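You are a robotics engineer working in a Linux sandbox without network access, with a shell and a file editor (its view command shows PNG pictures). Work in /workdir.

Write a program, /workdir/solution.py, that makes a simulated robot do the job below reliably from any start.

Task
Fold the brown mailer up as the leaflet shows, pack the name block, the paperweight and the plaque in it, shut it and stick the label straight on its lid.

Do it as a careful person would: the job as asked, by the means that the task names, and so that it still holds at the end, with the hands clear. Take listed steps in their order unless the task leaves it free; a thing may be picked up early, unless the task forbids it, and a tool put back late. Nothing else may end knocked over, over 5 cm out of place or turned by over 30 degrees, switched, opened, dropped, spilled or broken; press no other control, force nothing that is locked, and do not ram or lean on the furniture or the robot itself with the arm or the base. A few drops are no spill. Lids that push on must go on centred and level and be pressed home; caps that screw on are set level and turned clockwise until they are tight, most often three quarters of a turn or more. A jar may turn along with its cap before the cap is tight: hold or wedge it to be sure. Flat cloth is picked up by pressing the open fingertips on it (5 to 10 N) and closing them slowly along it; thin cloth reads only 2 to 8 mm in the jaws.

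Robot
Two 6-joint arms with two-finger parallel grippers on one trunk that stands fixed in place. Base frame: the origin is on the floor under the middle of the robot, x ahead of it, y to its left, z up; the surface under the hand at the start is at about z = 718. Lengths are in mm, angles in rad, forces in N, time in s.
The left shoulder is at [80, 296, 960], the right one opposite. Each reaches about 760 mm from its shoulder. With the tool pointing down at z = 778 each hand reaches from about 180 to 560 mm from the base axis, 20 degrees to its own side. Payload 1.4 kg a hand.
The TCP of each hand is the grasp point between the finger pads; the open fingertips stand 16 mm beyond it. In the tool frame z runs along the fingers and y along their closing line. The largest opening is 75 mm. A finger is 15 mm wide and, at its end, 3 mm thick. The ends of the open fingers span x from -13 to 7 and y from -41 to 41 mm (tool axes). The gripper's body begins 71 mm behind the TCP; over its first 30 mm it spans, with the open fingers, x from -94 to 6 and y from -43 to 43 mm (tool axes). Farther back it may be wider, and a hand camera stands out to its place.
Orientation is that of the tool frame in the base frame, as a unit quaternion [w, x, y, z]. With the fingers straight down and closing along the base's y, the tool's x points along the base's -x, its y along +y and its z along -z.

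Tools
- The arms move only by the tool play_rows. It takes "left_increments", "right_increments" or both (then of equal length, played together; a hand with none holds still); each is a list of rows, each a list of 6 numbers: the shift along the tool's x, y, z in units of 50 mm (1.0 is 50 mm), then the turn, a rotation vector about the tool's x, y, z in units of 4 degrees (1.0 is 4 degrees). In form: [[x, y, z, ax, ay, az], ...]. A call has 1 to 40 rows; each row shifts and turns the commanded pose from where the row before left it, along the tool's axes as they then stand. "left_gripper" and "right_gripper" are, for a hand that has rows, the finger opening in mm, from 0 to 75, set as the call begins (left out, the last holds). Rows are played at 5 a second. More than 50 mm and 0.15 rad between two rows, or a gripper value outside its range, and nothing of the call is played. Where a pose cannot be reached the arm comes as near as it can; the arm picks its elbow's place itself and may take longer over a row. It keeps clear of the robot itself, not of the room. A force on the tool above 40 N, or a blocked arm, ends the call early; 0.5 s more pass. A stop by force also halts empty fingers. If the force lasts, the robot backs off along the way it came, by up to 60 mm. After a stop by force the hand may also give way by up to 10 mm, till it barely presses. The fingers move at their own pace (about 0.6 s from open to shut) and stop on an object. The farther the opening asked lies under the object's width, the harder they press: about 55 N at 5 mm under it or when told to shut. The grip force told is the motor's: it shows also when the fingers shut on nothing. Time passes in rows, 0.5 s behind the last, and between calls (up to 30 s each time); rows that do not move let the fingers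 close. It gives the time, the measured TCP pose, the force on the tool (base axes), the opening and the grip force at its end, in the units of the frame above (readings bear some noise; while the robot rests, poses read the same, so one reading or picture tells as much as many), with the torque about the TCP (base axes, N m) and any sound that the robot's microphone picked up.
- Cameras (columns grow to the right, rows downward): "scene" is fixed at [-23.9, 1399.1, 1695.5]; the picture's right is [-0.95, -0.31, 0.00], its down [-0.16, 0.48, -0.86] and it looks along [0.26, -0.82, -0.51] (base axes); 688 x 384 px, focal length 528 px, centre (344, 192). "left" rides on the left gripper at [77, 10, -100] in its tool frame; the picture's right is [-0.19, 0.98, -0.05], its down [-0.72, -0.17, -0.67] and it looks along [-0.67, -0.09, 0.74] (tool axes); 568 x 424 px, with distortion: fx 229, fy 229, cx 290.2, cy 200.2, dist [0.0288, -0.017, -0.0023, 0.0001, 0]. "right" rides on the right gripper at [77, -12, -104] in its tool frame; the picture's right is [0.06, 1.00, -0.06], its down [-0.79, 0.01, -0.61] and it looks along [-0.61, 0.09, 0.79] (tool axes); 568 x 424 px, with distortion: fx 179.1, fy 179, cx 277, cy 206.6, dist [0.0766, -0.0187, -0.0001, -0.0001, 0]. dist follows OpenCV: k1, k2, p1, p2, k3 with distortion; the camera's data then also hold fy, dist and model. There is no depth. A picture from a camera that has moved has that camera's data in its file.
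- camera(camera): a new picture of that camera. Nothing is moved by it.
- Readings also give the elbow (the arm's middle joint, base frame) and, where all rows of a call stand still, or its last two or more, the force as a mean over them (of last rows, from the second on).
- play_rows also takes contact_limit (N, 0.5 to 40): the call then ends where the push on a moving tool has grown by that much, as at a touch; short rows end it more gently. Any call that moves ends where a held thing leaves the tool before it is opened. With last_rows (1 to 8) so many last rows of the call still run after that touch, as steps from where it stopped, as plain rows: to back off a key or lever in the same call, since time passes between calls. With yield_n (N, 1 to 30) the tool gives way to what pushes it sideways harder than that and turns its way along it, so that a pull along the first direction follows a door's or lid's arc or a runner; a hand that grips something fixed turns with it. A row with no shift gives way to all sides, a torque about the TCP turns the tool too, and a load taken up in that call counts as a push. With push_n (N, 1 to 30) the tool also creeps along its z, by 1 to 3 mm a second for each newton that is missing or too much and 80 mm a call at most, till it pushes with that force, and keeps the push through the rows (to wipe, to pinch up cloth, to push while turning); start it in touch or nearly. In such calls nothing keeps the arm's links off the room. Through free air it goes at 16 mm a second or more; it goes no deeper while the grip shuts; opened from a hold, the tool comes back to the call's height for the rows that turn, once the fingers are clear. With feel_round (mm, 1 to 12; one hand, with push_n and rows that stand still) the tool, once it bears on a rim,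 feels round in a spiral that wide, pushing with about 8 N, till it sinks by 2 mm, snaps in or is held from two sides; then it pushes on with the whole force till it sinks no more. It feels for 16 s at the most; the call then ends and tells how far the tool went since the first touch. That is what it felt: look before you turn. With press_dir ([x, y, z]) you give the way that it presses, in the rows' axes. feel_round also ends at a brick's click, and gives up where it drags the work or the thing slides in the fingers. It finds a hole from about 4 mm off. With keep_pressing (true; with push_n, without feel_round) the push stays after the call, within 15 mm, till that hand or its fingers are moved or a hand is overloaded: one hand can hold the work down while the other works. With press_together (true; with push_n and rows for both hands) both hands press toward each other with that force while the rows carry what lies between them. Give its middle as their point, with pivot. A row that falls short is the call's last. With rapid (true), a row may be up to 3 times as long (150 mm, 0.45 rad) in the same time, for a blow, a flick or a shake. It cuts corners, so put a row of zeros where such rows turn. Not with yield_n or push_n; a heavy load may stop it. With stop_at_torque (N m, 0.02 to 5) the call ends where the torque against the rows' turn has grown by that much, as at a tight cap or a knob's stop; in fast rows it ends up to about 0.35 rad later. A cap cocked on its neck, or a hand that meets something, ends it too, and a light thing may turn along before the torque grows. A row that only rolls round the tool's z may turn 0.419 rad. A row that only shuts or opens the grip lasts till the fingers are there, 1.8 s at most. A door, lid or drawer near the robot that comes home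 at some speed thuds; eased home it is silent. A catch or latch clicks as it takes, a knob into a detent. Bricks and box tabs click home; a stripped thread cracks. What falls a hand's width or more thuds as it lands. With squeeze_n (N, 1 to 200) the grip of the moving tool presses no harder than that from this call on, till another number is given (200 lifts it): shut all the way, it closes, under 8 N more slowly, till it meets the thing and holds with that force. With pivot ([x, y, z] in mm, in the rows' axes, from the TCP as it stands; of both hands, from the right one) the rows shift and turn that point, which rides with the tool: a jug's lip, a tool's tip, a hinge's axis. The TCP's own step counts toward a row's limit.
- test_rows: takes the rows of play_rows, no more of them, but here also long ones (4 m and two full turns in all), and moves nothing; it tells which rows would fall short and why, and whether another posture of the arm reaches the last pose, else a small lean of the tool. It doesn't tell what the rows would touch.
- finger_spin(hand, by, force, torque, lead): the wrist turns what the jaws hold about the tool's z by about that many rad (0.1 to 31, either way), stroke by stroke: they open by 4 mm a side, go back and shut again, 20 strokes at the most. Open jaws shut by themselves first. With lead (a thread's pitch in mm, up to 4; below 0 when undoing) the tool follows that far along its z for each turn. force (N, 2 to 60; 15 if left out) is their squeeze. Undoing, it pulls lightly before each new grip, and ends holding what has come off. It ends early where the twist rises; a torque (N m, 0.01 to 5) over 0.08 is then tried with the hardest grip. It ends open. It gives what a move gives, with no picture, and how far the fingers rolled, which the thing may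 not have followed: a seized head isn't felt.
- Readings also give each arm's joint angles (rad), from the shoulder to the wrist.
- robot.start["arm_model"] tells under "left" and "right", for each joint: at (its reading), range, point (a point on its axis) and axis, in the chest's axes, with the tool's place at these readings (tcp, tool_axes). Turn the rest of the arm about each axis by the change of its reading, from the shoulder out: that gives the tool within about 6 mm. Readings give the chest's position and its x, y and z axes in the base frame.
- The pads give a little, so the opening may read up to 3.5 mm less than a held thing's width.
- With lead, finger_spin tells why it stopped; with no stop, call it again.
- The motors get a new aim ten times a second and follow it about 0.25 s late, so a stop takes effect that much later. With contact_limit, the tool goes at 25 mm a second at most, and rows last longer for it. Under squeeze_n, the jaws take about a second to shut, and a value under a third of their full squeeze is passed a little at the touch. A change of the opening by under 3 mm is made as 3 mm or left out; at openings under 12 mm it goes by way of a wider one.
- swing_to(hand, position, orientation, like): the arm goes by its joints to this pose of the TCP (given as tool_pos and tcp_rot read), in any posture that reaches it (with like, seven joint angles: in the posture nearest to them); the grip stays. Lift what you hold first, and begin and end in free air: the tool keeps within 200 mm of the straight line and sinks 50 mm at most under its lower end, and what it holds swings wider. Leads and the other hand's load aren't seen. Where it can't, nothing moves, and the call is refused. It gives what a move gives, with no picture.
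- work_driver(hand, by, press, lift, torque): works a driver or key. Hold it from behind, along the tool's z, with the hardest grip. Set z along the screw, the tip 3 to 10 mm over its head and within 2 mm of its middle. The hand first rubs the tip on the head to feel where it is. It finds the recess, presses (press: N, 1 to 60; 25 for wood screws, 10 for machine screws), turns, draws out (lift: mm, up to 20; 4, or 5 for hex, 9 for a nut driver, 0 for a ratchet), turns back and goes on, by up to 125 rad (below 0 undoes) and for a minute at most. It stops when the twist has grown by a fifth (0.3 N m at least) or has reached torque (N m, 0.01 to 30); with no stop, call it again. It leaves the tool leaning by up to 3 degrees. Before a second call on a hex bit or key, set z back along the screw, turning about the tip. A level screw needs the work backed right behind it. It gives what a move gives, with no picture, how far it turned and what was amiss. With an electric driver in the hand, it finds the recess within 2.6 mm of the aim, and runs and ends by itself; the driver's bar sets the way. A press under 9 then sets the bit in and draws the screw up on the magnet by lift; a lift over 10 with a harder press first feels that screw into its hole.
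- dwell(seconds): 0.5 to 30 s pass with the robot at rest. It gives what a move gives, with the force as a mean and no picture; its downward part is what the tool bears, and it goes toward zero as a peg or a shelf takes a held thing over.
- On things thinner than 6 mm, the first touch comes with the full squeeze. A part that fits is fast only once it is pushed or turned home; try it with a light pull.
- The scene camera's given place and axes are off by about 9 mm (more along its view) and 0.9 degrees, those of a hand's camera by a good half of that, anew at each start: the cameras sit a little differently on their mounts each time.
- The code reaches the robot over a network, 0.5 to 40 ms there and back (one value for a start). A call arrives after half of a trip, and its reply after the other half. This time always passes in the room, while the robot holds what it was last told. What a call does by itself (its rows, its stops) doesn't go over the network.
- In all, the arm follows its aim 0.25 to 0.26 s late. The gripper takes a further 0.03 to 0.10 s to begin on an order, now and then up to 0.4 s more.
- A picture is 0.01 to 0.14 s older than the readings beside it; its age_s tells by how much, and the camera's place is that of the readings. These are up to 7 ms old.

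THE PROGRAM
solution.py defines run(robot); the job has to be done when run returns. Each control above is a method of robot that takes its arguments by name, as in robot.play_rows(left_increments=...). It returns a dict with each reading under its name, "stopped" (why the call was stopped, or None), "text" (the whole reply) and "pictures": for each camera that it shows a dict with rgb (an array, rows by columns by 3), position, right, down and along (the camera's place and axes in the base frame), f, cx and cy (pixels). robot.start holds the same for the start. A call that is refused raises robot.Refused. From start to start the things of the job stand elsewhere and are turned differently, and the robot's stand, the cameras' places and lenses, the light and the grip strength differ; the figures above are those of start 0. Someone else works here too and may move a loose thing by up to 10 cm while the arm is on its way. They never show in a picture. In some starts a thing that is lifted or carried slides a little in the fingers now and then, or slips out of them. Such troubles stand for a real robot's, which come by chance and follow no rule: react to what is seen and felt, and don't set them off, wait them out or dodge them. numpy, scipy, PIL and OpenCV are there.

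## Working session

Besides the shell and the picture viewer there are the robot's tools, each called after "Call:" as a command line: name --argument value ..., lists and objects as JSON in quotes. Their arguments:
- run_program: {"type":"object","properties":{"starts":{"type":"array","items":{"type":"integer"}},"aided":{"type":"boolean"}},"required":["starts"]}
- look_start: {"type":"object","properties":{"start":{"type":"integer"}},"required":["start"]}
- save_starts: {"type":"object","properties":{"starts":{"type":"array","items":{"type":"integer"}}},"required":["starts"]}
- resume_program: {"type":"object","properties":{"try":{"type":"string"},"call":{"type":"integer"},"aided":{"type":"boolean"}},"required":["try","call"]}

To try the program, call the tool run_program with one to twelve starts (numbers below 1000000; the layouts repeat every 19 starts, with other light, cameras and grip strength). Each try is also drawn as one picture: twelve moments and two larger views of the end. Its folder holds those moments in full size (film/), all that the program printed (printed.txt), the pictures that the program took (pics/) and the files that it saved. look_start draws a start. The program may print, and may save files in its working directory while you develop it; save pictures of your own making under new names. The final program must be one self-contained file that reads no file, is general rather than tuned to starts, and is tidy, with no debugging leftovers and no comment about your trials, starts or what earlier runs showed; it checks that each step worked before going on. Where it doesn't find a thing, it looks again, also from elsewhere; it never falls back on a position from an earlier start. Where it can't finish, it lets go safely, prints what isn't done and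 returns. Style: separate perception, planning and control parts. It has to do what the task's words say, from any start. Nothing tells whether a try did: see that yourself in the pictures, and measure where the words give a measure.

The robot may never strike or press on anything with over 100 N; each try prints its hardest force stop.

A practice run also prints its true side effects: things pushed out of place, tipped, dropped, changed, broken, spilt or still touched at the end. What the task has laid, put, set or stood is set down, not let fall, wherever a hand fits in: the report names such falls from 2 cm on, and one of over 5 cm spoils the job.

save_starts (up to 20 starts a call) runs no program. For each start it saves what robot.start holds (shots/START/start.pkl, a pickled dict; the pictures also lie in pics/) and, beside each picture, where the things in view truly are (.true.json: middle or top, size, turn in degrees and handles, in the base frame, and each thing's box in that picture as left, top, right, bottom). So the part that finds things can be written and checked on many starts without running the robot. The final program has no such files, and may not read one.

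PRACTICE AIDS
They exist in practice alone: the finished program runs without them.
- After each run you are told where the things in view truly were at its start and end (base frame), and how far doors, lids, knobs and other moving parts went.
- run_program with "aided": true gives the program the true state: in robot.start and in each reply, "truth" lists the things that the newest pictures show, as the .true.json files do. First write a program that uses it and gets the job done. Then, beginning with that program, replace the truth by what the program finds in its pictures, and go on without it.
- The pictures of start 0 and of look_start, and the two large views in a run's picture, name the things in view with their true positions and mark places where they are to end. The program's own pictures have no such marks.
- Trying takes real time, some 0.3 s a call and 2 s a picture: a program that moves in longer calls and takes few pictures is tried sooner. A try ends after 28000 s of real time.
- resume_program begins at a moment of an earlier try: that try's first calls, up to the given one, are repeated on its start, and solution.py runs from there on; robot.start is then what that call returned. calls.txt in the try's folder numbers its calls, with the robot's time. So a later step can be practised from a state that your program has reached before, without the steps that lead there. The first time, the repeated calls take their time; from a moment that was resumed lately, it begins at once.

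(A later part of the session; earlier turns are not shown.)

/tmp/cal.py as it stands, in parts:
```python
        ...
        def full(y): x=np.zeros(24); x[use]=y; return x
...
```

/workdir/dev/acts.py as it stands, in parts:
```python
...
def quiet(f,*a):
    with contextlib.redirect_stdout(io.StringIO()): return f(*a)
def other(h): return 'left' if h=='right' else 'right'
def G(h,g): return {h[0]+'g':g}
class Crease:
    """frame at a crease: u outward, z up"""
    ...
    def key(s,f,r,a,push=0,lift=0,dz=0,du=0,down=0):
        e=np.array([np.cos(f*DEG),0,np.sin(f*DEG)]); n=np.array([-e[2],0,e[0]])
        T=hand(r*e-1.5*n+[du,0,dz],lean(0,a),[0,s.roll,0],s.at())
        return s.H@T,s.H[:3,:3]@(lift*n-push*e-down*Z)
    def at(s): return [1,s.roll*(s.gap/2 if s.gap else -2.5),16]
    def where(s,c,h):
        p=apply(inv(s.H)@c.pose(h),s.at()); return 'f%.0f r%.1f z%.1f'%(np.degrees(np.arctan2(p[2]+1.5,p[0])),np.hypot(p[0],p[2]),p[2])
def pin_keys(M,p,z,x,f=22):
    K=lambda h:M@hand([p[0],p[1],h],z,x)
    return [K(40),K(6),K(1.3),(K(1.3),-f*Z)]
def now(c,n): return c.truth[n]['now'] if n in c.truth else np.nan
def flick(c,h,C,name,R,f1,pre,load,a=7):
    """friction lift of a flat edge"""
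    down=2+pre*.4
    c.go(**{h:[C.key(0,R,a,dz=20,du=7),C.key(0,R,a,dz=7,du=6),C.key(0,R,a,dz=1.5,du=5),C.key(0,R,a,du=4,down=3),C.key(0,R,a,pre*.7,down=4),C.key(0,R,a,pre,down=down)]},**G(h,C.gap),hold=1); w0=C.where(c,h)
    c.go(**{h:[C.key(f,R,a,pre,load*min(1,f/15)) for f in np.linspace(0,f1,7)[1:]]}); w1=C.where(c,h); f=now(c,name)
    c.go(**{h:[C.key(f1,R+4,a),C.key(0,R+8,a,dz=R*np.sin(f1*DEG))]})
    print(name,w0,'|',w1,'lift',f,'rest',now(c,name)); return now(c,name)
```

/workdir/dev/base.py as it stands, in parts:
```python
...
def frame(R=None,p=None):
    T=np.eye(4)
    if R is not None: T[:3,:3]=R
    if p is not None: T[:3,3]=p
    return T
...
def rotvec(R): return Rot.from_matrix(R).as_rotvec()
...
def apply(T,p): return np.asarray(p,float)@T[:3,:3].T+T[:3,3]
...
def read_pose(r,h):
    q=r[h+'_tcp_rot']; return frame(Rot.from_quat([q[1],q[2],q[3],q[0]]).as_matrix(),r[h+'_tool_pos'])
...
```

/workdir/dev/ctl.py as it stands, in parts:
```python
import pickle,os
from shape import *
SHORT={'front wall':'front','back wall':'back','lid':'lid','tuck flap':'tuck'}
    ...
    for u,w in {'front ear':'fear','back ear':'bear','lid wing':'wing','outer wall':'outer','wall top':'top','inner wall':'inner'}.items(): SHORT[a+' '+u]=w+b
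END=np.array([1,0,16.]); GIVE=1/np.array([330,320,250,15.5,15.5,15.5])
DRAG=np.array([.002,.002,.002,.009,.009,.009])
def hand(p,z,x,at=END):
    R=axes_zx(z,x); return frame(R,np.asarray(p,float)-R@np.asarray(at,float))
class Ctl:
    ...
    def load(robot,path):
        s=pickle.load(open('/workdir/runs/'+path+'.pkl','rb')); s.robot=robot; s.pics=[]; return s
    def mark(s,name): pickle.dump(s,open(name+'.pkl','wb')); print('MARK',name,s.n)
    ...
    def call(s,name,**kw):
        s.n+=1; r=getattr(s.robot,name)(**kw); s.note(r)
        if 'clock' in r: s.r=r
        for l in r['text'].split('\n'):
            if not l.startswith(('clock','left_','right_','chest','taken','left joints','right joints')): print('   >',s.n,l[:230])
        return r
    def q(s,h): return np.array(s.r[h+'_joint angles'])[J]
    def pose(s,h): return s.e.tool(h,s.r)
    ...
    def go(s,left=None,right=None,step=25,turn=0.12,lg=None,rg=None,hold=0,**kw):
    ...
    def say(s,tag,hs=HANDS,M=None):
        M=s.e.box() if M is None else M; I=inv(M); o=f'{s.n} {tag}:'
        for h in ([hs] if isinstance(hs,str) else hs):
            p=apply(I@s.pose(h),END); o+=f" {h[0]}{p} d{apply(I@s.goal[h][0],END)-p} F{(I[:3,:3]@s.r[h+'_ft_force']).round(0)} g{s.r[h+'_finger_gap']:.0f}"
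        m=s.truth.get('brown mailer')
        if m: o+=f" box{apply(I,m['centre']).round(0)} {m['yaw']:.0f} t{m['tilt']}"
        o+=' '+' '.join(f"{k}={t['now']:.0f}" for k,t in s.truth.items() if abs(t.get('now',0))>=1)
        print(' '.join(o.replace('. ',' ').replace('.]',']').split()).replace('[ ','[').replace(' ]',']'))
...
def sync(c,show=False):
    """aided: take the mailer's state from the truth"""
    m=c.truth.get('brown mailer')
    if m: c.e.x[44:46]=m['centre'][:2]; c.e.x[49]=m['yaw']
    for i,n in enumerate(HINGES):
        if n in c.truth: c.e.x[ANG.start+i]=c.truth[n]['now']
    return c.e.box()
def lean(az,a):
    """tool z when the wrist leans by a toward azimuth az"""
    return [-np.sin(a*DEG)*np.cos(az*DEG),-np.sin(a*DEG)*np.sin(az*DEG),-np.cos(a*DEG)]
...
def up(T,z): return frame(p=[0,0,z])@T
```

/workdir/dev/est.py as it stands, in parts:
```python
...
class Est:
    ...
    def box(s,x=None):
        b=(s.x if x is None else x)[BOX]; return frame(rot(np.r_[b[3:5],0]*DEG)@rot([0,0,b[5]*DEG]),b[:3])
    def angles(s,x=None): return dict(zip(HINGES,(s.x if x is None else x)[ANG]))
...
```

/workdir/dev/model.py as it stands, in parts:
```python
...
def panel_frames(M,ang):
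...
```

Call:
resume_program --try "022_start8" --call 15 --aided true

```text
start 8: the program ran to its end; ended at 26 s after 5 calls; force stops 0; side effects: prize box is still touched; picture: runs/036_start8/film.png
truly, at the start (base frame, mm): brown mailer middle [458.0, 58.0, 726.0], turned 168.0 degrees; name block middle [267.0, 302.0, 733.0], turned 65.0 degrees; brown mailer inside top [457.0, 54.0, 727.0], turned 168.0 degrees; paperweight middle [361.0, 422.0, 732.0], turned -68.0 degrees; plaque middle [478.0, 274.0, 732.0], turned -171.0 degrees; label middle [549.0, -261.0, 800.0], turned -78.0 degrees; brown mailer right lid wing middle [330.0, -80.0, 726.0], turned to 0.0 degrees (shut 90.0, open 0.0); brown mailer right back ear middle [335.0, 2.0, 726.0], turned to 0.0 degrees (shut 90.0, open 0.0); brown mailer lid middle [425.0, -99.0, 726.0], turned to -0.0 degrees (shut 90.0, open 0.0); brown mailer back wall middle [441.0, -21.0, 726.0], turned to -0.0 degrees (shut 90.0, open 0.0); brown mailer right front ear middle [368.0, 158.0, 726.0], turned to -0.0 degrees (shut 90.0, open 0.0); brown mailer tuck flap middle [410.0, -173.0, 726.0], turned to -0.0 degrees (shut 90.0, open 0.0); brown mailer right outer wall middle [344.0, 82.0, 726.0], turned to -0.0 degrees (shut 90.0, open 0.0); brown mailer right wall top middle [314.0, 88.0, 726.0], turned to 0.0 degrees (shut 90.0, open 0.0); brown mailer right inner wall middle [284.0, 94.0, 726.0], turned to 0.0 degrees (shut 90.0, open 0.0); brown mailer left lid wing middle [520.0, -119.0, 726.0], turned to 0.0 degrees (shut 90.0, open 0.0)
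truly, at the end (base frame, mm): brown mailer middle [458.0, 61.0, 726.0], turned 168.0 degrees; name block middle [267.0, 302.0, 733.0], turned 65.0 degrees; brown mailer inside top [457.0, 57.0, 727.0], turned 168.0 degrees; paperweight middle [361.0, 422.0, 732.0], turned -68.0 degrees; plaque middle [478.0, 274.0, 732.0], turned -171.0 degrees; label middle [549.0, -261.0, 800.0], turned -78.0 degrees; brown mailer front wall middle [474.0, 140.0, 726.0], turned to 0.0 degrees (shut 90.0, open 0.0); brown mailer right front ear middle [368.0, 161.0, 726.0], turned to 0.0 degrees (shut 90.0, open 0.0); brown mailer tuck flap middle [410.0, -170.0, 726.0], turned to 0.4 degrees (shut 90.0, open 0.0); brown mailer left front ear middle [580.0, 117.0, 726.0], turned to 0.0 degrees (shut 90.0, open 0.0); brown mailer right outer wall middle [344.0, 84.0, 726.0], turned to 0.1 degrees (shut 90.0, open 0.0); brown mailer lid middle [426.0, -96.0, 726.0], turned to -0.0 degrees (shut 90.0, open 0.0); brown mailer back wall middle [442.0, -19.0, 726.0], turned to 0.0 degrees (shut 90.0, open 0.0); brown mailer left outer wall middle [572.0, 38.0, 726.0], turned to 0.1 degrees (shut 90.0, open 0.0); brown mailer right wall top middle [314.0, 91.0, 726.0], turned to -0.0 degrees (shut 90.0, open 0.0); brown mailer right lid wing middle [330.0, -77.0, 726.0], turned to 0.0 degrees (shut 90.0, open 0.0)
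truly, parts that move: brown mailer right lid wing turns from 90 (shut) to 0 (open) degrees: 0 at the start, 0 to 0 on the way, 0 at the end; brown mailer right back ear turns from 90 (shut) to 0 (open) degrees: 0 at the start, 0 to 0 on the way, 0 at the end; brown mailer lid turns from 90 (shut) to 0 (open) degrees: -0 at the start, -0 to -0 on the way, -0 at the end; brown mailer back wall turns from 90 (shut) to 0 (open) degrees: -0 at the start, -0 to -0 on the way, 0 at the end; brown mailer right front ear turns from 90 (shut) to 0 (open) degrees: -0 at the start, -0 to -0 on the way, 0 at the end; brown mailer tuck flap turns from 90 (shut) to 0 (open) degrees: -0 at the start, -0 to 0.4 on the way, 0.4 at the end; brown mailer right outer wall turns from 90 (shut) to 0 (open) degrees: -0 at the start, -0 to 0.1 on the way, 0.1 at the end; brown mailer right wall top turns from 90 (shut) to 0 (open) degrees: 0 at the start, 0 to 0 on the way, -0 at the end
   jerr left [ -1.   1.   6. -12.  -7.  11.] [-2.  2.  2. -9. -9.  9.]
   jerr right [ -1.   3. -13.  10.  -5.   6.] [-2. -2.  2. -9. -9.  9.]
18 rolled: l[9.3 -41.4 -0.7] d[0.7 1.4 2] F[-1 -2 15] g0 r[13.5 239 49.4] d[-3.5 6.9 -6.8] F[2 -1 1] g40 box[0 -3 0] 168 t0
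19 under: l[9.3 -41.4 -0.7] d[0.7 1.4 2] F[-1 -0 15] g0 r[12.3 212.8 81.5] d[-2.3 4.7 -3.2] F[-4 0 -1] g40 box[0 -3 0] 168 t0
20 f30: l[9.3 -41.4 -0.7] d[0.7 1.4 2] F[-1 -1 14] g0 r[10.8 192.3 104.5] d[-0.8 1.2 -2.6] F[-0 -0 -2] g40 box[0 -3 0] 168 t0
MARK a 20
```

```bash
cd /workdir && cat > solution.py <<'E'
import sys,time; sys.path.insert(0,'/workdir/dev')
from acts import *
def run(robot):
    c=Ctl.load(robot,'022_start8/cal'); M=c.e.box(); X=[1,0,0]
    def h():
        a={k:t['now'] for k,t in c.truth.items() if k in('back','lid','tuck')}
        return round(apply(panel_frames(np.eye(4),a)['tuck'],[0,260.5,0])[2],1)
    C=Crease(M,'back',10,-1,40); pin=pin_keys(M,[10,-40],lean(-90,55),X,22)
    c.go(left=pin[0],right=C.key(0,215,7,dz=50),lg=0,rg=40); c.go(left=pin)
    R=207
    for a,pre,da in [(10,7,4),(10,7,12),(25,7,8),(35,7,8)]:
        M=sync(c); C=Crease(M,'back',10,-1,40)
        c.go(right=[C.key(0,R,a,dz=20,du=7),C.key(0,R,a,dz=7,du=6),C.key(0,R,a,dz=1.5,du=5),C.key(0,R,a,du=4,down=3),C.key(0,R,a,5,down=4),C.key(0,R,a,pre,down=5)],hold=1)
        c.go(right=[C.key(f,R,a,pre) for f in (1,2,3,4)]); o=[]
        while 1:
            p=apply(inv(C.H)@c.pose('right'),C.at()); F=C.H[:3,:3].T@c.r['right_ft_force']
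            o.append('%d: h%.1f r%.1f z%.1f F%.0f'%(a,h(),p[0],p[2],F[0]))
            if h()<3 or a>50: break
            c.go(right=[C.key(4,R,b,pre) for b in range(a+4,a+da+1,4)]); a+=da
        print(' | '.join(o))
        c.go(right=C.key(4,R+15,a))
E
```

```text
(no output)
```

Call:
resume_program --try "022_start8" --call 15 --aided true

```text
start 8: the program ran to its end; ended at 51 s after 30 calls; force stops 0; side effects: prize box is still touched; picture: runs/037_start8/film.png
truly, at the start (base frame, mm): brown mailer middle [458.0, 58.0, 726.0], turned 168.0 degrees; name block middle [267.0, 302.0, 733.0], turned 65.0 degrees; brown mailer inside top [457.0, 54.0, 727.0], turned 168.0 degrees; paperweight middle [361.0, 422.0, 732.0], turned -68.0 degrees; plaque middle [478.0, 274.0, 732.0], turned -171.0 degrees; label middle [549.0, -261.0, 800.0], turned -78.0 degrees; brown mailer right lid wing middle [330.0, -80.0, 726.0], turned to 0.0 degrees (shut 90.0, open 0.0); brown mailer right back ear middle [335.0, 2.0, 726.0], turned to 0.0 degrees (shut 90.0, open 0.0); brown mailer lid middle [425.0, -99.0, 726.0], turned to -0.0 degrees (shut 90.0, open 0.0); brown mailer back wall middle [441.0, -21.0, 726.0], turned to -0.0 degrees (shut 90.0, open 0.0); brown mailer right front ear middle [368.0, 158.0, 726.0], turned to -0.0 degrees (shut 90.0, open 0.0); brown mailer tuck flap middle [410.0, -173.0, 726.0], turned to -0.0 degrees (shut 90.0, open 0.0); brown mailer right outer wall middle [344.0, 82.0, 726.0], turned to -0.0 degrees (shut 90.0, open 0.0); brown mailer right wall top middle [314.0, 88.0, 726.0], turned to 0.0 degrees (shut 90.0, open 0.0); brown mailer right inner wall middle [284.0, 94.0, 726.0], turned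 to 0.0 degrees (shut 90.0, open 0.0); brown mailer left lid wing middle [520.0, -119.0, 726.0], turned to 0.0 degrees (shut 90.0, open 0.0)
truly, at the end (base frame, mm): brown mailer middle [458.0, 59.0, 726.0], turned 168.0 degrees; name block middle [267.0, 302.0, 733.0], turned 65.0 degrees; brown mailer inside top [457.0, 55.0, 727.0], turned 168.0 degrees; paperweight middle [361.0, 422.0, 732.0], turned -68.0 degrees; plaque middle [478.0, 274.0, 732.0], turned -171.0 degrees; label middle [549.0, -261.0, 800.0], turned -78.0 degrees; brown mailer front wall middle [474.0, 138.0, 726.0], turned to 0.0 degrees (shut 90.0, open 0.0); brown mailer tuck flap middle [410.0, -173.0, 726.0], turned to -0.0 degrees (shut 90.0, open 0.0); brown mailer right front ear middle [368.0, 159.0, 726.0], turned to 0.0 degrees (shut 90.0, open 0.0); brown mailer lid middle [425.0, -99.0, 726.0], turned to 0.0 degrees (shut 90.0, open 0.0); brown mailer left front ear middle [580.0, 115.0, 726.0], turned to 0.0 degrees (shut 90.0, open 0.0); brown mailer right outer wall middle [344.0, 82.0, 726.0], turned to 0.0 degrees (shut 90.0, open 0.0); brown mailer back wall middle [441.0, -21.0, 726.0], turned to -0.0 degrees (shut 90.0, open 0.0); brown mailer left outer wall middle [571.0, 35.0, 726.0], turned to 0.0 degrees (shut 90.0, open 0.0); brown mailer right lid wing middle [330.0, -80.0, 726.0], turned to -0.0 degrees (shut 90.0, open 0.0); brown mailer right wall top middle [314.0, 88.0, 726.0], turned to 0.0 degrees (shut 90.0, open 0.0)
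truly, parts that move: brown mailer right lid wing turns from 90 (shut) to 0 (open) degrees: 0 at the start, 0 to 0 on the way, -0 at the end; brown mailer right back ear turns from 90 (shut) to 0 (open) degrees: 0 at the start, 0 to 0 on the way, 0 at the end; brown mailer lid turns from 90 (shut) to 0 (open) degrees: -0 at the start, -0 to 2.7 on the way, 0 at the end; brown mailer back wall turns from 90 (shut) to 0 (open) degrees: -0 at the start, -0 to 2.6 on the way, -0 at the end; brown mailer right front ear turns from 90 (shut) to 0 (open) degrees: -0 at the start, -0 to -0 on the way, 0 at the end; brown mailer tuck flap turns from 90 (shut) to 0 (open) degrees: -0 at the start, -0 to -0 on the way, -0 at the end; brown mailer right outer wall turns from 90 (shut) to 0 (open) degrees: -0 at the start, -0 to -0 on the way, 0 at the end; brown mailer right wall top turns from 90 (shut) to 0 (open) degrees: 0 at the start, 0 to 0 on the way, 0 at the end
10: h12.7 r203.2 z11.9 F6 | 14: h13.0 r203.8 z11.9 F4 | 18: h13.3 r203.5 z12.2 F3 | 22: h14.7 r203.8 z13.7 F3 | 26: h15.5 r204.1 z14.7 F2 | 30: h15.8 r204.1 z14.4 F3 | 34: h16.2 r203.9 z15.0 F3 | 38: h14.4 r203.9 z13.7 F5 | 42: h16.2 r204.3 z15.1 F3 | 46: h16.2 r204.0 z15.2 F3 | 50: h0.3 r198.5 z18.9 F-0
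10: h13.1 r203.7 z12.3 F4 | 22: h14.4 r203.5 z13.5 F4 | 34: h16.3 r203.8 z15.0 F3 | 46: h16.2 r204.1 z14.6 F4 | 58: h0.3 r201.2 z18.9 F-0
25: h12.5 r203.8 z12.5 F4 | 33: h13.7 r203.7 z13.5 F4 | 41: h0.3 r195.0 z19.7 F0
35: h0.0 r195.9 z17.0 F-1
```

```bash
cd /workdir && cat > solution.py <<'E'
import sys,time; sys.path.insert(0,'/workdir/dev')
from acts import *
def run(robot):
    c=Ctl.load(robot,'022_start8/cal'); M=c.e.box(); X=[1,0,0]
    C=Crease(M,'back',10,-1,40); pin=pin_keys(M,[10,-40],lean(-90,55),X,22)
    c.go(left=pin[0],right=C.key(0,215,7,dz=50),lg=0,rg=40)
    R=207;a=10
    c.go(left=pin,right=[C.key(0,R,a,dz=20,du=7),C.key(0,R,a,dz=7,du=6),C.key(0,R,a,dz=1.5,du=5),C.key(0,R,a,du=4,down=3),C.key(0,R,a,5,down=4),C.key(0,R,a,7,down=5)],hold=1)
    K=lambda f:C.key(f,R-5*(f/35)**2,a+max(0,f-4),6,min(1.2,f/15))
    c.go(right=[K(f) for f in (1,2,4,8,12,16,20,24,28,32,35)]); c.say('lift')
    c.go(right=[K(f) for f in (30,25,20,15,12)]+[C.key(12,R+12,20)]); c.say('rest')
    if now(c,'lid')<1: return
    C=Crease(M,'back',10,-1,0)
    c.go(right=[C.key(0,222,50,dz=30),C.key(0,218,50,dz=12),C.key(0,215,50,dz=6),C.key(0,203,50,dz=6),C.key(2,195,50,3,dz=6)],rg=0); c.say('under')
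    la=lambda f:np.interp(f,[60,140],[52,10])
    for fr in ([(10,190),(20,185),(30,175)],[(40,150),(50,110),(60,80),(70,66)],[(80,64),(90,62),(100,60),(110,60)],[(120,60),(130,60),(140,60)],[(148,60)]):
        c.go(right=[C.key(f,r,la(f),lift=240/r) for f,r in fr],step=15); c.say('f%d'%fr[-1][0])
        if now(c,'back')<8: return
    c.call('dwell',seconds=8)
    c.go(right=[C.key(f,60,la(f)) for f in range(140,59,-20)]+[C.key(30,130,52)]); c.say('off')
    c.go(left=pin[::-1]); c.mark('back')
    M=sync(c); C=Crease(M,'front',45,1,40); pin=pin_keys(M,[15,15],lean(0,15),X,28)
    c.go(left=C.key(0,100,20,dz=80),right=[M@hand([40,150,230],lean(45,40),X),M@hand([40,15,225],lean(0,35),X),up(pin[0],60)],lg=40)
    c.go(right=pin); c.say('pin')
    flick(c,'left',C,'front',54,28,12,3); c.mark('flick')
E
```

```text
(no output)
```

Call:
resume_program --try "022_start8" --call 15 --aided true

```text
start 8: the program crashed; ended at 59 s after 17 calls; force stops 0; side effects: prize box front is still touched; prize box flap is still touched; picture: runs/038_start8/film.png
truly, at the start (base frame, mm): brown mailer middle [458.0, 58.0, 726.0], turned 168.0 degrees; name block middle [267.0, 302.0, 733.0], turned 65.0 degrees; brown mailer inside top [457.0, 54.0, 727.0], turned 168.0 degrees; paperweight middle [361.0, 422.0, 732.0], turned -68.0 degrees; plaque middle [478.0, 274.0, 732.0], turned -171.0 degrees; label middle [549.0, -261.0, 800.0], turned -78.0 degrees; brown mailer right lid wing middle [330.0, -80.0, 726.0], turned to 0.0 degrees (shut 90.0, open 0.0); brown mailer right back ear middle [335.0, 2.0, 726.0], turned to 0.0 degrees (shut 90.0, open 0.0); brown mailer lid middle [425.0, -99.0, 726.0], turned to -0.0 degrees (shut 90.0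, open 0.0); brown mailer back wall middle [441.0, -21.0, 726.0], turned to -0.0 degrees (shut 90.0, open 0.0); brown mailer right front ear middle [368.0, 158.0, 726.0], turned to -0.0 degrees (shut 90.0, open 0.0); brown mailer tuck flap middle [410.0, -173.0, 726.0], turned to -0.0 degrees (shut 90.0, open 0.0); brown mailer right outer wall middle [344.0, 82.0, 726.0], turned to -0.0 degrees (shut 90.0, open 0.0); brown mailer right wall top middle [314.0, 88.0, 726.0], turned to 0.0 degrees (shut 90.0, open 0.0); brown mailer right inner wall middle [284.0, 94.0, 726.0], turned to 0.0 degrees (shut 90.0, open 0.0); brown mailer left lid wing middle [520.0, -119.0, 726.0], turned to 0.0 degrees (shut 90.0, open 0.0)
truly, at the end (base frame, mm): brown mailer middle [449.0, -54.0, 726.0], turned 171.0 degrees; name block middle [267.0, 302.0, 733.0], turned 65.0 degrees; brown mailer inside top [449.0, -58.0, 727.0], turned 171.0 degrees; plaque middle [478.0, 274.0, 732.0], turned -171.0 degrees; label middle [549.0, -261.0, 800.0], turned -78.0 degrees; brown mailer front wall middle [463.0, 26.0, 726.0], turned to -0.1 degrees (shut 90.0, open 0.0); brown mailer right front ear middle [356.0, 42.0, 726.0], turned to 0.0 degrees (shut 90.0, open 0.0); brown mailer tuck flap middle [458.0, -1.0, 806.0], turned to 2.1 degrees (shut 90.0, open 0.0); brown mailer right outer wall middle [335.0, -35.0, 726.0], turned to 0.0 degrees (shut 90.0, open 0.0); brown mailer lid middle [446.0, -74.0, 790.0], turned to 95.3 degrees (shut 90.0, open 0.0); brown mailer left front ear middle [569.0, 7.0, 726.0], turned to 0.0 degrees (shut 90.0, open 0.0); brown mailer right lid wing middle [351.0, -57.0, 790.0], turned to -0.0 degrees (shut 90.0, open 0.0); brown mailer right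 wall top middle [304.0, -30.0, 726.0], turned to -0.1 degrees (shut 90.0, open 0.0); brown mailer back wall middle [439.0, -115.0, 752.0], turned to 71.9 degrees (shut 90.0, open 0.0); brown mailer right inner wall middle [275.0, -25.0, 726.0], turned to -0.0 degrees (shut 90.0, open 0.0); brown mailer left outer wall middle [564.0, -73.0, 726.0], turned to 0.0 degrees (shut 90.0, open 0.0)
truly, parts that move: brown mailer right lid wing turns from 90 (shut) to 0 (open) degrees: 0 at the start, 0 to 0 on the way, -0 at the end; brown mailer right back ear turns from 90 (shut) to 0 (open) degrees: 0 at the start, -10.8 to 0 on the way, -0.8 at the end; brown mailer lid turns from 90 (shut) to 0 (open) degrees: -0 at the start, -0 to 95.3 on the way, 95.3 at the end; brown mailer back wall turns from 90 (shut) to 0 (open) degrees: -0 at the start, -0 to 139.8 on the way, 71.9 at the end; brown mailer right front ear turns from 90 (shut) to 0 (open) degrees: -0 at the start, -0 to -0 on the way, 0 at the end; brown mailer tuck flap turns from 90 (shut) to 0 (open) degrees: -0 at the start, -0.4 to 6 on the way, 2.1 at the end; brown mailer right outer wall turns from 90 (shut) to 0 (open) degrees: -0 at the start, -0 to 1.7 on the way, 0 at the end; brown mailer right wall top turns from 90 (shut) to 0 (open) degrees: 0 at the start, -0.1 to 0 on the way, -0.1 at the end
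8 t0 lid=3
19 rest: l[9.1 -40.1 -2.2] d[0.9 0.1 3.5] F[-0 -1 20] g0 r[9.3 246.3 51.8] d[0.7 2.9 -0.9] F[-3 -2 -1] g40 box[-0 -0 0] 168 t0 lid=3
20 under: l[9.5 -40.6 -2.2] d[0.5 0.6 3.5] F[-1 -1 19] g0 r[7.8 255.9 3.3] d[2.2 -5.8 6.1] F[-3 10 -2] g0 box[0 -1 0] 168 t0 lid=3
21 f30: l[9.8 -41.4 -2.1] d[0.2 1.4 3.4] F[-1 -1 21] g0 r[11.7 209.6 81.6] d[-1.7 -2.3 2.6] F[-0 3 -2] g0 box[0 -3 0] 168 t0 tuck=4 lid=21 back=14
22 f70: l[9.9 -41.4 -2.1] d[0.1 1.4 3.4] F[-2 -1 21] g0 r[10.2 78 64] d[-0.2 1.2 -4.3] F[4 5 1] g0 box[1 -3 0] 168 t0 lid=21 back=63 tuck=1
23 f110: l[9.9 -41.4 -2.1] d[0.1 1.4 3.4] F[-2 -1 19] g0 r[9.7 32.6 58.1] d[0.3 4.1 -2.3] F[4 5 2] g0 box[1 -3 0] 168 t0 lid=18 back=105 tuck=1
24 f140: l[9.9 -41.4 -2.1] d[0.1 1.4 3.4] F[-1 -2 19] g0 r[9.2 5.4 42.1] d[0.8 5.6 -2.9] F[5 6 3] g0 box[1 -3 0] 168 t0 back=135 lid=18 tuck=1
25 f148: l[9.8 -41.4 -2.1] d[0.2 1.4 3.4] F[-1 -1 20] g0 r[10.1 2.7 38.2] d[-0.1 3.1 -5.6] F[1 5 9] g0 box[1 -3 0] 168 t0 back=139 lid=14 bearR=-7
27 off: l[9.9 -41.3 -2.1] d[0.1 1.3 3.4] F[1 -3 21] g0 r[9.5 169.4 60.5] d[0.5 -1.1 1.2] F[-3 -1 -3] g0 box[1 -3 0] 168 t0 back=83 lid=14
MARK back 28
30 pin: l[46.8 -136.7 85.9] d[-1.8 2 -0.6] F[-0 0 -1] g40 r[21.1 14.5 -7] d[-6.1 0.5 8.3] F[1 0 28] g0 box[-16 114 0] 171 t0 tuck=2 lid=94 back=73
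   > 31 left hand out of reach, approached as far as the arm can: row 10 (row 10: the arm would meet the other arm; short by 4.0 mm and 0.017 rad)
   > 31 the left forearm leant on something, up to 10 N
   > 32 left hand out of reach, approached as far as the arm can: row 1 (row 1: the arm would meet the other arm; short by 8.0 mm and 0.035 rad)
   > 32 the left forearm leant on something, up to 9 N
Traceback (most recent call last):
  File "solution.py", line 25, in run
    flick(c,'left',C,'front',54,28,12,3); c.mark('flick')
    ~~~~~^^^^^^^^^^^^^^^^^^^^^^^^^^^^^^^
  File "/workdir/dev/acts.py", line 28, in flick
    c.go(**{h:[C.key(f,R,a,pre,load*min(1,f/15)) for f in np.linspace(0,f1,7)[1:]]}); w1=C.where(c,h); f=now(c,name)
    ~~~~^^^^^^^^^^^^^^^^^^^^^^^^^^^^^^^^^^^^^^^^^^^^^^^^^^^^^^^^^^^^^^^^^^^^^^^^^^^^
  File "/workdir/dev/ctl.py", line 82, in go
    if s.fails>1: raise RuntimeError('stopped')
                  ^^^^^^^^^^^^^^^^^^^^^^^^^^^^^
RuntimeError: stopped
```

```bash
mkdir -p /workdir/src && cd /workdir && cat > dev/kin.py <<'E'
from shape import *
SIDE={'left':1,'right':-1}
LIMITS=np.array([[-2.5,2.5],[-1.535,2.059],[.28,3.05],[-1.535,1.535],[-1.535,1.535],[-2.059,2.059]])
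UPPER,FORE,CRANK,WRIST=264.,np.hypot(60,245),np.arctan2(60,245),74.
TCP=np.array([44,0,166.3])
def turn(axis,a):
    a=np.asarray(a,float); R=np.zeros(a.shape+(3,3)); i,j=(axis+1)%3,(axis+2)%3
    R[...,axis,axis]=1; R[...,i,i]=R[...,j,j]=np.cos(a); R[...,j,i]=np.sin(a); R[...,i,j]=-R[...,j,i]
    return R
def frames(R,p):
    T=np.zeros(np.shape(p)[:-1]+(4,4)); T[...,:3,:3]=R; T[...,:3,3]=p; T[...,3,3]=1; return T
def shoulder(h): return np.array([60,300*SIDE[h],960.])
def joints(r,h):
    q=np.array(r[h+'_joint angles'])[J]; q[4]-=np.pi/2; q[[0,4,5]]*=-SIDE[h]; return q
def forward(h,q):
    Rz=turn(2,q[...,0]); P=[shoulder(h)+0*Rz[...,0]]; P.append(P[0]+20*Rz[...,0])
    for L,a in ((UPPER,q[...,1]),(FORE,q[...,1]+q[...,2]-CRANK),(WRIST,q[...,1:4].sum(-1))):
        R4=Rz@turn(1,a); P.append(P[-1]+L*R4[...,2])
    R=R4@turn(0,q[...,4])@turn(2,q[...,5]); P.append(P[-1])
    return frames(R,P[-1]+R@TCP),np.stack(P,-2),np.stack([Rz[...,2]]+[Rz[...,1]]*3+[R4[...,0],R[...,2]],-2)
def inverse(h,T):
    R=T[...,:3,:3]; w=T[...,:3,3]-R@TCP-shoulder(h); az=np.arctan2(w[...,1],w[...,0]); L=turn(2,-az)@R
    th=np.arctan2(L[...,0,2],L[...,2,2])%(2*np.pi)
    r=np.hypot(w[...,0],w[...,1])-20-WRIST*np.sin(th); z=w[...,2]-WRIST*np.cos(th)
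    c=(r*r+z*z-UPPER**2-FORE**2)/(2*UPPER*FORE); b=np.arccos(np.clip(c,-1,1))
    q2=np.arctan2(r,z)-np.arctan2(FORE*np.sin(b),UPPER+FORE*np.cos(b))
    q=np.stack([az,q2,b+CRANK,th-q2-b-CRANK,-np.arcsin(np.clip(L[...,1,2],-1,1)),np.arctan2(L[...,1,0],L[...,1,1])],-1)
    return q,np.minimum(np.minimum(q-LIMITS[:,0],LIMITS[:,1]-q).min(-1),2*(.97-c))
FB=np.array([(1,1.5,10,6),(-6,2,-4,11),(-4,5,-24,11),(-26,5,-26,12),(-8,10,-50,15),(-40,10,-52,17),(-74,10,-58,18)])
HB=np.array([(x,y,-88,31) for x in (-21,-67) for y in (-20,20)]+[(-44,0,-125,40),(-44,0,-166,40),(35,0,-111,20),(80,0,-106,30)],float)
def balls(h,q,gap):
    T,P,A=forward(h,q); f=FB+[0,gap/2,0,0]; b=np.vstack([f,f*[1,-1,1,1],HB])
    c=b[:,:3]@np.swapaxes(T[...,:3,:3],-1,-2)+T[...,None,:3,3]
    arm=[P[...,4,:]-38*A[...,4,:]]+[P[...,3,:]+s*(P[...,2,:]-P[...,3,:]) for s in (0,.25,.5,.75,1)]
    return np.concatenate([c,np.stack(arm,-2)],-2),np.r_[b[:,3],36,52,42,42,45,55]
def block(T,lo,hi):
    lo,hi=np.array(lo,float),np.array(hi,float); return T@frame(p=(lo+hi)/2),(hi-lo)/2
BODY=[block(np.eye(4),[-200,-600,0],[160,600,890])]
def panel_blocks(M,ang,skip=()):
    F=panel_frames(M,ang); return [block(F[n],np.r_[np.min(PAN[n][3],0),-1.5],np.r_[np.max(PAN[n][3],0),1.5]) for n in NAMES if n not in skip]
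def clearance(c,r,blocks):
    out=np.full(c.shape[:-2],1e3)
    for T,half in blocks:
        d=abs((c-T[:3,3])@T[:3,:3])-half
        out=np.minimum(out,(np.linalg.norm(np.maximum(d,0),axis=-1)+np.minimum(d.max(-1),0)-r).min(-1))
    return out
def apart(a,b):
    (c,r),(d,s)=a,b
    D=(c*c).sum(-1)[...,:,None]+(d*d).sum(-1)[...,None,:]-2*c@np.swapaxes(d,-1,-2)
    return (np.sqrt(np.maximum(D,0))-r[:,None]-s).min((-1,-2))
SPAN=np.array([450,450,350,250,200,130.])
def route(h,q0,q1,room,want=22):
    """room(q) -> clearance; returns joint waypoints"""
    rng=np.random.default_rng(0); dist=lambda a,b:np.linalg.norm((a-b)*SPAN,axis=-1); c0,c1=room(np.array([q0,q1]))
    def ok(Q): return room(Q)>=np.minimum(want,np.minimum(c0-2+.1*dist(Q,q0),c1-2+.1*dist(Q,q1)))
    def free(a,b):
        Q=np.linspace(a,b,int(dist(a,b)/10)+2); return ok(Q[::5]).all() and ok(Q).all()
    if free(q0,q1): return [q0,q1]
    trees=[([q0],[0]),([q1],[0])]
    for i in range(1500):
        (N,up_),(O,oup)=trees[i%2],trees[1-i%2]
        q=np.clip(q0+rng.random()*(q1-q0)+rng.normal(size=6)*(60+i/2)/SPAN,LIMITS[:,0]+.08,LIMITS[:,1]-.08)
        k=dist(np.array(N),q).argmin(); q=N[k]+(q-N[k])*min(1,100/dist(q,N[k]))
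        if not free(N[k],q): continue
        N.append(q); up_.append(k); m=dist(np.array(O),q).argmin()
        if not free(q,O[m]): continue
        def back(N,U,k): return [N[k]]+(back(N,U,U[k]) if k else [])
        path=(back(N,up_,len(N)-1)[::-1]+back(O,oup,m))[::1-2*(i%2)]
        for _ in range(40):
            if len(path)<3: break
            a,b=np.sort(rng.choice(len(path)-1,2,replace=False)); p,s=(path[j]+rng.random()*(path[j+1]-path[j]) for j in (a,b))
            if free(p,s): path=path[:a+1]+[p,s]+path[b+1:]
        return path
E
python - <<'E'
s=open('/workdir/dev/ctl.py').read().replace('from shape import *','from kin import *'); open('/workdir/dev/ctl.py','w').write(s)
E
cat >> dev/acts.py <<'E'
def world(c,skip=()):
    M=c.e.box(); B=BODY+[block(M,[-900,-900,-100],[900,900,-1.5])]+panel_blocks(M,c.e.angles(),skip)
    for t in c.__dict__.setdefault('things',{}).values(): B.append(t)
    return B
def transit(c,h,key,gap=None):
    T=key[0] if isinstance(key,tuple) else key; o=other(h); B=world(c); g0=c.r[h+'_finger_gap']; g=g0 if gap is None else gap
    ob=balls(o,inverse(o,c.pose(o))[0],c.r[o+'_finger_gap'])
    def room(Q):
        b=balls(h,Q,g); return np.minimum(clearance(*b,B),apart(b,ob)-10)
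    q1,m=inverse(h,T)
    if m<0: print('   transit: out of reach',h,m,q1.round(2).tolist())
    path=route(h,inverse(h,c.goal[h][0])[0],q1,room)
    if path is None: raise RuntimeError('no route')
    s=np.r_[0,np.cumsum(np.linalg.norm(np.diff(path,axis=0)*SPAN,axis=1))]; u=np.linspace(0,s[-1],int(s[-1]/20)+2)[1:]
    Q=np.stack([np.interp(u,s,np.array(path)[:,i]) for i in range(6)],1)
    c.go(**{h:list(forward(h,Q)[0])},**G(h,g),step=45,turn=.135)
E
cat > /tmp/a.py <<'E'
import sys,pickle,re; sys.path.insert(0,'dev')
from acts import *
st=pickle.load(open('shots/3/start.pkl','rb'))
for h in HANDS:
    q=joints(st,h); T=forward(h,q)[0]; D=inv(T)@read_pose(st,h); print(D[:3,3],rotvec(D[:3,:3])*1000,(inverse(h,T)[0]-q)*1000,inverse(h,T)[1])
cfg={'v cam-x':([0,0,-1],[-1,0,0]),'v cam-y':([0,0,-1],[0,-1,0]),'side50':(lean(-90,50),[-1,0,0]),'back30':(lean(180,30),[0,-1,0]),'diag50':(lean(-135,50),[-1,1,0])}
xs=np.arange(400,60,-10)
for name,zz,y,t in pickle.load(open('runs/032_start6/probe.pkl','rb')):
    b=re.search(r"row (\d+): the arm would meet the robot's body",t)
    if b:
        X=xs[int(b[1])-2]; q,m=inverse('right',hand([X,y,zz],*cfg[name])); print(name,zz,y,X,'%.0f'%clearance(*balls('right',q,75),BODY),end=' | ')
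E
python /tmp/a.py
```

```text
[0.4 0.  0. ] [ 0.4 -0.2  0. ] [-0. -0. -0.  0.  0. -0.] 0.12499999999999956
[ 0.1  0.4 -0.2] [-1.2 -0.6 -1. ] [ 0.  0.  0. -0.  0.  0.] 0.2540000000000002
v cam-x 722 -50 250 -19 | v cam-x 722 -150 250 -19 | v cam-x 722 -300 250 -19 | v cam-x 722 -420 250 -19 | v cam-x 800 -50 160 -6 | v cam-x 800 -150 160 -6 | v cam-x 800 -300 220 2 | v cam-x 800 -420 160 -6 | v cam-y 722 -50 220 -6 | v cam-y 722 -150 220 -5 | v cam-y 722 -300 220 -5 | v cam-y 722 -420 220 -6 | v cam-y 800 -50 210 -16 | v cam-y 800 -150 210 -16 | v cam-y 800 -300 210 -16 | v cam-y 800 -420 210 -15 | side50 722 50 260 -9 | side50 722 -50 260 -9 | side50 722 -150 260 -9 | side50 722 -300 260 -9 | side50 800 50 160 -42 | side50 800 -50 160 -42 | side50 800 -150 190 -42 | side50 800 -300 160 -42 | back30 722 50 270 -21 | back30 722 -50 270 -21 | back30 722 -150 270 -21 | back30 722 -420 270 -21 | back30 800 50 250 -10 | back30 800 -50 250 -10 | back30 800 -150 250 -10 | back30 800 -300 250 -10 | diag50 722 50 310 -5 | diag50 722 -50 310 -16 | diag50 722 -150 310 -19 | diag50 722 -300 310 -2 | diag50 722 -420 310 -2 | diag50 800 50 230 -42 | diag50 800 -50 230 -42 | diag50 800 -300 250 -42 | diag50 800 -420 160 -69 | 
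```

```bash
cd /workdir && sed -i 's/\[160,600,890\]/[160,600,875]/' dev/kin.py && cat > solution.py <<'E'
import sys,time; sys.path.insert(0,'/workdir/dev')
from acts import *
def run(robot):
    c=Ctl.load(robot,'022_start8/cal'); M=c.e.box(); X=[1,0,0]; c.goal={h:(c.pose(h),0*Z) for h in HANDS}
    C=Crease(M,'front',40,1,40); pin=pin_keys(M,[40,30],lean(90,20),X,28)
    transit(c,'right',pin[0],0); transit(c,'left',C.key(0,60,7,dz=30),40)
    c.go(right=pin)
    for i in range(3):
        if flick(c,'left',C,'front',54,30,12,3)>2.5: break
    R=54;a=18
    c.go(left=[C.key(0,R,a,dz=8,du=7),C.key(0,R,a,dz=1.5,du=5),C.key(0,R,a,du=4,down=2),C.key(0,R,a,9,down=3)]+[C.key(f,R,a+f/4,9-f/10,3.5) for f in range(5,61,5)]); c.say('f60','left')
    c.go(left=[C.key(f,R,33) for f in (50,40,30,20)]+[C.key(20,R+15,33)],right=pin[::-1]); c.say('off','left')
    M=sync(c)
    C=Crease(M,'back',10,-1,40); pin=pin_keys(M,[10,-38],lean(-90,52),X,22)
    transit(c,'right',C.key(0,215,7,dz=30),40); transit(c,'left',pin[0],0)
    R=207;a=10
    c.go(left=pin,right=[C.key(0,R,a,dz=20,du=7),C.key(0,R,a,dz=7,du=6),C.key(0,R,a,dz=1.5,du=5),C.key(0,R,a,du=4,down=3),C.key(0,R,a,5,down=4),C.key(0,R,a,7,down=5)],hold=1)
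    K=lambda f:C.key(f,R-5*(f/35)**2,a+max(0,f-4),6-f/25,min(1.2,f/15))
    c.go(right=[K(f) for f in (1,2,4,8,12,16,20,24,28,32,36,39)]); c.say('lift','right')
    c.go(right=[K(f) for f in (35,30,25,20,15,12)]+[C.key(12,R+12,20)]); c.say('rest','right')
    if now(c,'lid')<1: return
    C=Crease(M,'back',10,-1,0)
    c.go(right=[C.key(0,222,50,dz=30),C.key(0,218,50,dz=12),C.key(0,213,50,dz=4),C.key(0,203,50,1,dz=4),C.key(2,195,50,3,dz=4),C.key(8,180,55,2)],rg=0); c.say('under','right')
    la=lambda f:np.interp(f,[70,140],[55,10])
    for fr in ([(20,180),(30,180)],[(40,180),(50,180),(60,175),(70,160)],[(80,120),(90,80),(100,62),(110,55)],[(120,52),(130,52),(140,52),(143,52)]):
        c.go(right=[C.key(f,r,la(f),lift=240/r) for f,r in fr],step=20); c.say('f%d'%fr[-1][0],'right')
        if now(c,'back')<8: return
    c.call('dwell',seconds=10)
    c.go(right=[C.key(f,55,la(f)) for f in range(140,59,-20)]+[C.key(30,130,52)]); c.say('off','right')
    c.go(left=pin[::-1]); c.mark('back')
    M=sync(c); C=Crease(M,'front',40,1,0); pin=pin_keys(M,[40,12],lean(0,20),X,18); f0=now(c,'front')
    transit(c,'left',C.key(0,85,50,dz=25),0); transit(c,'right',pin[0],0)
    c.go(right=pin,left=C.key(f0-8,62,50)); c.say('pin')
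    la=lambda f:np.interp(f,[70,140],[50,40])
    c.go(left=[C.key(f,45,la(f),lift=5) for f in np.linspace(f0,144,14)]); c.say('f140')
    c.call('dwell',seconds=10)
    c.go(left=[C.key(f,45,la(f)) for f in range(140,59,-20)]+[C.key(40,80,50)]); c.go(right=pin[::-1]); c.say('off'); c.mark('front')
E
```

```text
(no output)
```

Call:
resume_program --try "022_start8" --call 15 --aided true

```text
start 8: the program ran to its end; ended at 58 s after 19 calls; force stops 0; side effects: prize box is still touched; picture: runs/039_start8/film.png
truly, at the start (base frame, mm): brown mailer middle [458.0, 58.0, 726.0], turned 168.0 degrees; name block middle [267.0, 302.0, 733.0], turned 65.0 degrees; brown mailer inside top [457.0, 54.0, 727.0], turned 168.0 degrees; paperweight middle [361.0, 422.0, 732.0], turned -68.0 degrees; plaque middle [478.0, 274.0, 732.0], turned -171.0 degrees; label middle [549.0, -261.0, 800.0], turned -78.0 degrees; brown mailer right lid wing middle [330.0, -80.0, 726.0], turned to 0.0 degrees (shut 90.0, open 0.0); brown mailer right back ear middle [335.0, 2.0, 726.0], turned to 0.0 degrees (shut 90.0, open 0.0); brown mailer lid middle [425.0, -99.0, 726.0], turned to -0.0 degrees (shut 90.0, open 0.0); brown mailer back wall middle [441.0, -21.0, 726.0], turned to -0.0 degrees (shut 90.0, open 0.0); brown mailer right front ear middle [368.0, 158.0, 726.0], turned to -0.0 degrees (shut 90.0, open 0.0); brown mailer tuck flap middle [410.0, -173.0, 726.0], turned to -0.0 degrees (shut 90.0, open 0.0); brown mailer right outer wall middle [344.0, 82.0, 726.0], turned to -0.0 degrees (shut 90.0, open 0.0); brown mailer right wall top middle [314.0, 88.0, 726.0], turned to 0.0 degrees (shut 90.0, open 0.0); brown mailer right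 inner wall middle [284.0, 94.0, 726.0], turned to 0.0 degrees (shut 90.0, open 0.0); brown mailer left lid wing middle [520.0, -119.0, 726.0], turned to 0.0 degrees (shut 90.0, open 0.0)
truly, at the end (base frame, mm): brown mailer middle [458.0, 59.0, 726.0], turned 168.0 degrees; name block middle [267.0, 302.0, 733.0], turned 65.0 degrees; brown mailer inside top [457.0, 55.0, 727.0], turned 168.0 degrees; paperweight middle [361.0, 422.0, 732.0], turned -68.0 degrees; plaque middle [478.0, 274.0, 732.0], turned -171.0 degrees; label middle [549.0, -261.0, 800.0], turned -78.0 degrees; brown mailer front wall middle [474.0, 138.0, 726.0], turned to 1.5 degrees (shut 90.0, open 0.0); brown mailer tuck flap middle [410.0, -173.0, 727.0], turned to 1.0 degrees (shut 90.0, open 0.0); brown mailer right front ear middle [368.0, 159.0, 726.0], turned to 0.0 degrees (shut 90.0, open 0.0); brown mailer lid middle [425.0, -98.0, 726.0], turned to -0.0 degrees (shut 90.0, open 0.0); brown mailer left front ear middle [580.0, 115.0, 726.0], turned to 0.0 degrees (shut 90.0, open 0.0); brown mailer right outer wall middle [344.0, 82.0, 726.0], turned to 0.1 degrees (shut 90.0, open 0.0); brown mailer back wall middle [441.0, -21.0, 726.0], turned to 0.2 degrees (shut 90.0, open 0.0); brown mailer left outer wall middle [571.0, 35.0, 726.0], turned to 0.0 degrees (shut 90.0, open 0.0); brown mailer right lid wing middle [330.0, -79.0, 726.0], turned to 0.0 degrees (shut 90.0, open 0.0); brown mailer right wall top middle [314.0, 89.0, 726.0], turned to -0.0 degrees (shut 90.0, open 0.0)
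truly, parts that move: brown mailer right lid wing turns from 90 (shut) to 0 (open) degrees: 0 at the start, 0 to 0 on the way, 0 at the end; brown mailer right back ear turns from 90 (shut) to 0 (open) degrees: 0 at the start, 0 to 0 on the way, 0 at the end; brown mailer lid turns from 90 (shut) to 0 (open) degrees: -0 at the start, -0 to -0 on the way, -0 at the end; brown mailer back wall turns from 90 (shut) to 0 (open) degrees: -0 at the start, -0 to 0.2 on the way, 0.2 at the end; brown mailer right front ear turns from 90 (shut) to 0 (open) degrees: -0 at the start, -0 to -0 on the way, 0 at the end; brown mailer tuck flap turns from 90 (shut) to 0 (open) degrees: -0 at the start, -0 to 1 on the way, 1 at the end; brown mailer right outer wall turns from 90 (shut) to 0 (open) degrees: -0 at the start, -0 to 0.1 on the way, 0.1 at the end; brown mailer right wall top turns from 90 (shut) to 0 (open) degrees: 0 at the start, 0 to 0 on the way, -0 at the end
front f-0 r50.5 z-1.5 | f51 r32.8 z25.0 lift 0.2 rest 0.2
front f0 r49.7 z-1.1 | f56 r31.6 z25.8 lift 0.2 rest 0.2
front f1 r49.6 z-0.7 | f54 r32.1 z25.6 lift 0.0 rest 0.0
28 f60: l[41.6 -57 61.6] d[-1.6 -8 -4.7] F[2 1 -0] g40 box[-0 -0 0] 168 t0 front=1
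29 off: l[40.5 -100.5 33.3] d[-0.5 -1.5 -0.2] F[1 0 -2] g40 box[0 -1 0] 168 t0 front=1
33 lift: r[10.4 193.3 142] d[-0.4 3.1 -2.6] F[-3 -1 -1] g40 box[-0 -0 0] 168 t0 front=2 tuck=1
34 rest: r[11.1 248.5 51.4] d[-1.1 0.8 -0.5] F[-2 -1 -2] g40 box[-0 -0 0] 168 t0 front=2 tuck=1
```

```bash
cd /workdir && python - <<'E'
s=open('dev/acts.py').read()
a=s.index('def flick'); b=s.index('def world')
s=s[:a]+'''def duo(c,h,keys,pin,share=.5,**kw):
    """the pinning hand takes up a share of the sideways force"""
    return c.go(**{h:keys,other(h):[(pin[0],pin[1]-share*k[1]*[1,1,0]) for k in keys]},**kw)
def flick(c,h,C,name,R,f1,pre,load,pin,a=7):
    """friction lift of a flat edge"""
    down=2+pre*.35
    duo(c,h,[C.key(0,R,a,dz=20,du=7),C.key(0,R,a,dz=7,du=6),C.key(0,R,a,dz=1.5,du=5),C.key(0,R,a,du=4,down=2.5),C.key(0,R,a,pre*.5,down=4),C.key(0,R,a,pre,down=down)],pin,**G(h,C.gap),hold=1); w0=C.where(c,h)
    F0=C.H[:3,:3].T@c.r[h+'_ft_force']
    duo(c,h,[C.key(f,R,a,pre,load*min(1,f/15)) for f in np.linspace(0,f1,9)[1:]],pin); w1=C.where(c,h); f=now(c,name)
    F1=C.H[:3,:3].T@c.r[h+'_ft_force']
    duo(c,h,[C.key(f1,R+4,a),C.key(0,R+8,a,dz=R*np.sin(f1*DEG))],pin)
    print(name,w0,F0.round(0),'|',w1,F1.round(0),'lift',f,'rest',now(c,name)); return now(c,name)
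'''+s[b:]
open('dev/acts.py','w').write(s)
s=open('dev/ctl.py').read().replace("GIVE=1/np.array([330,320,250,15.5,15.5,15.5])","GIVE=1/np.array([250,240,200,12.8,12.8,12.8])"); open('dev/ctl.py','w').write(s)
E
cp solution.py /tmp/seqA.py; cat > solution.py <<'E'
import sys,time; sys.path.insert(0,'/workdir/dev')
from acts import *
def run(robot):
    c=Ctl(robot); quiet(calibrate_aided,c); M=c.e.box(); k=1 if M[0,0]<0 else -1; X=[k,0,0]; h='left' if k>0 else 'right'; o=other(h)
    C=Crease(M,'front',45*k,k,40); pin=pin_keys(M,[45*k,30],lean(90,20),X,24)
    transit(c,o,pin[0],0); transit(c,h,C.key(0,60,7,dz=30),40); c.go(**{o:pin})
    for i in range(2): flick(c,h,C,'front',54,30,14,4,pin[-1])
    c.say('end'); c.go(**{o:pin[::-1]})
    M=sync(c); C=Crease(M,'tuck',25*k,-k,40); pin=pin_keys(M,[25*k,125],lean(-90,20),X,24)
    transit(c,o,C.key(0,60,7,dz=30),40); transit(c,h,pin[0],0); c.go(**{h:pin})
    for i in range(2): flick(c,o,C,'tuck',48.5,30,14,4,pin[-1])
E
```

```text
(no output)
```

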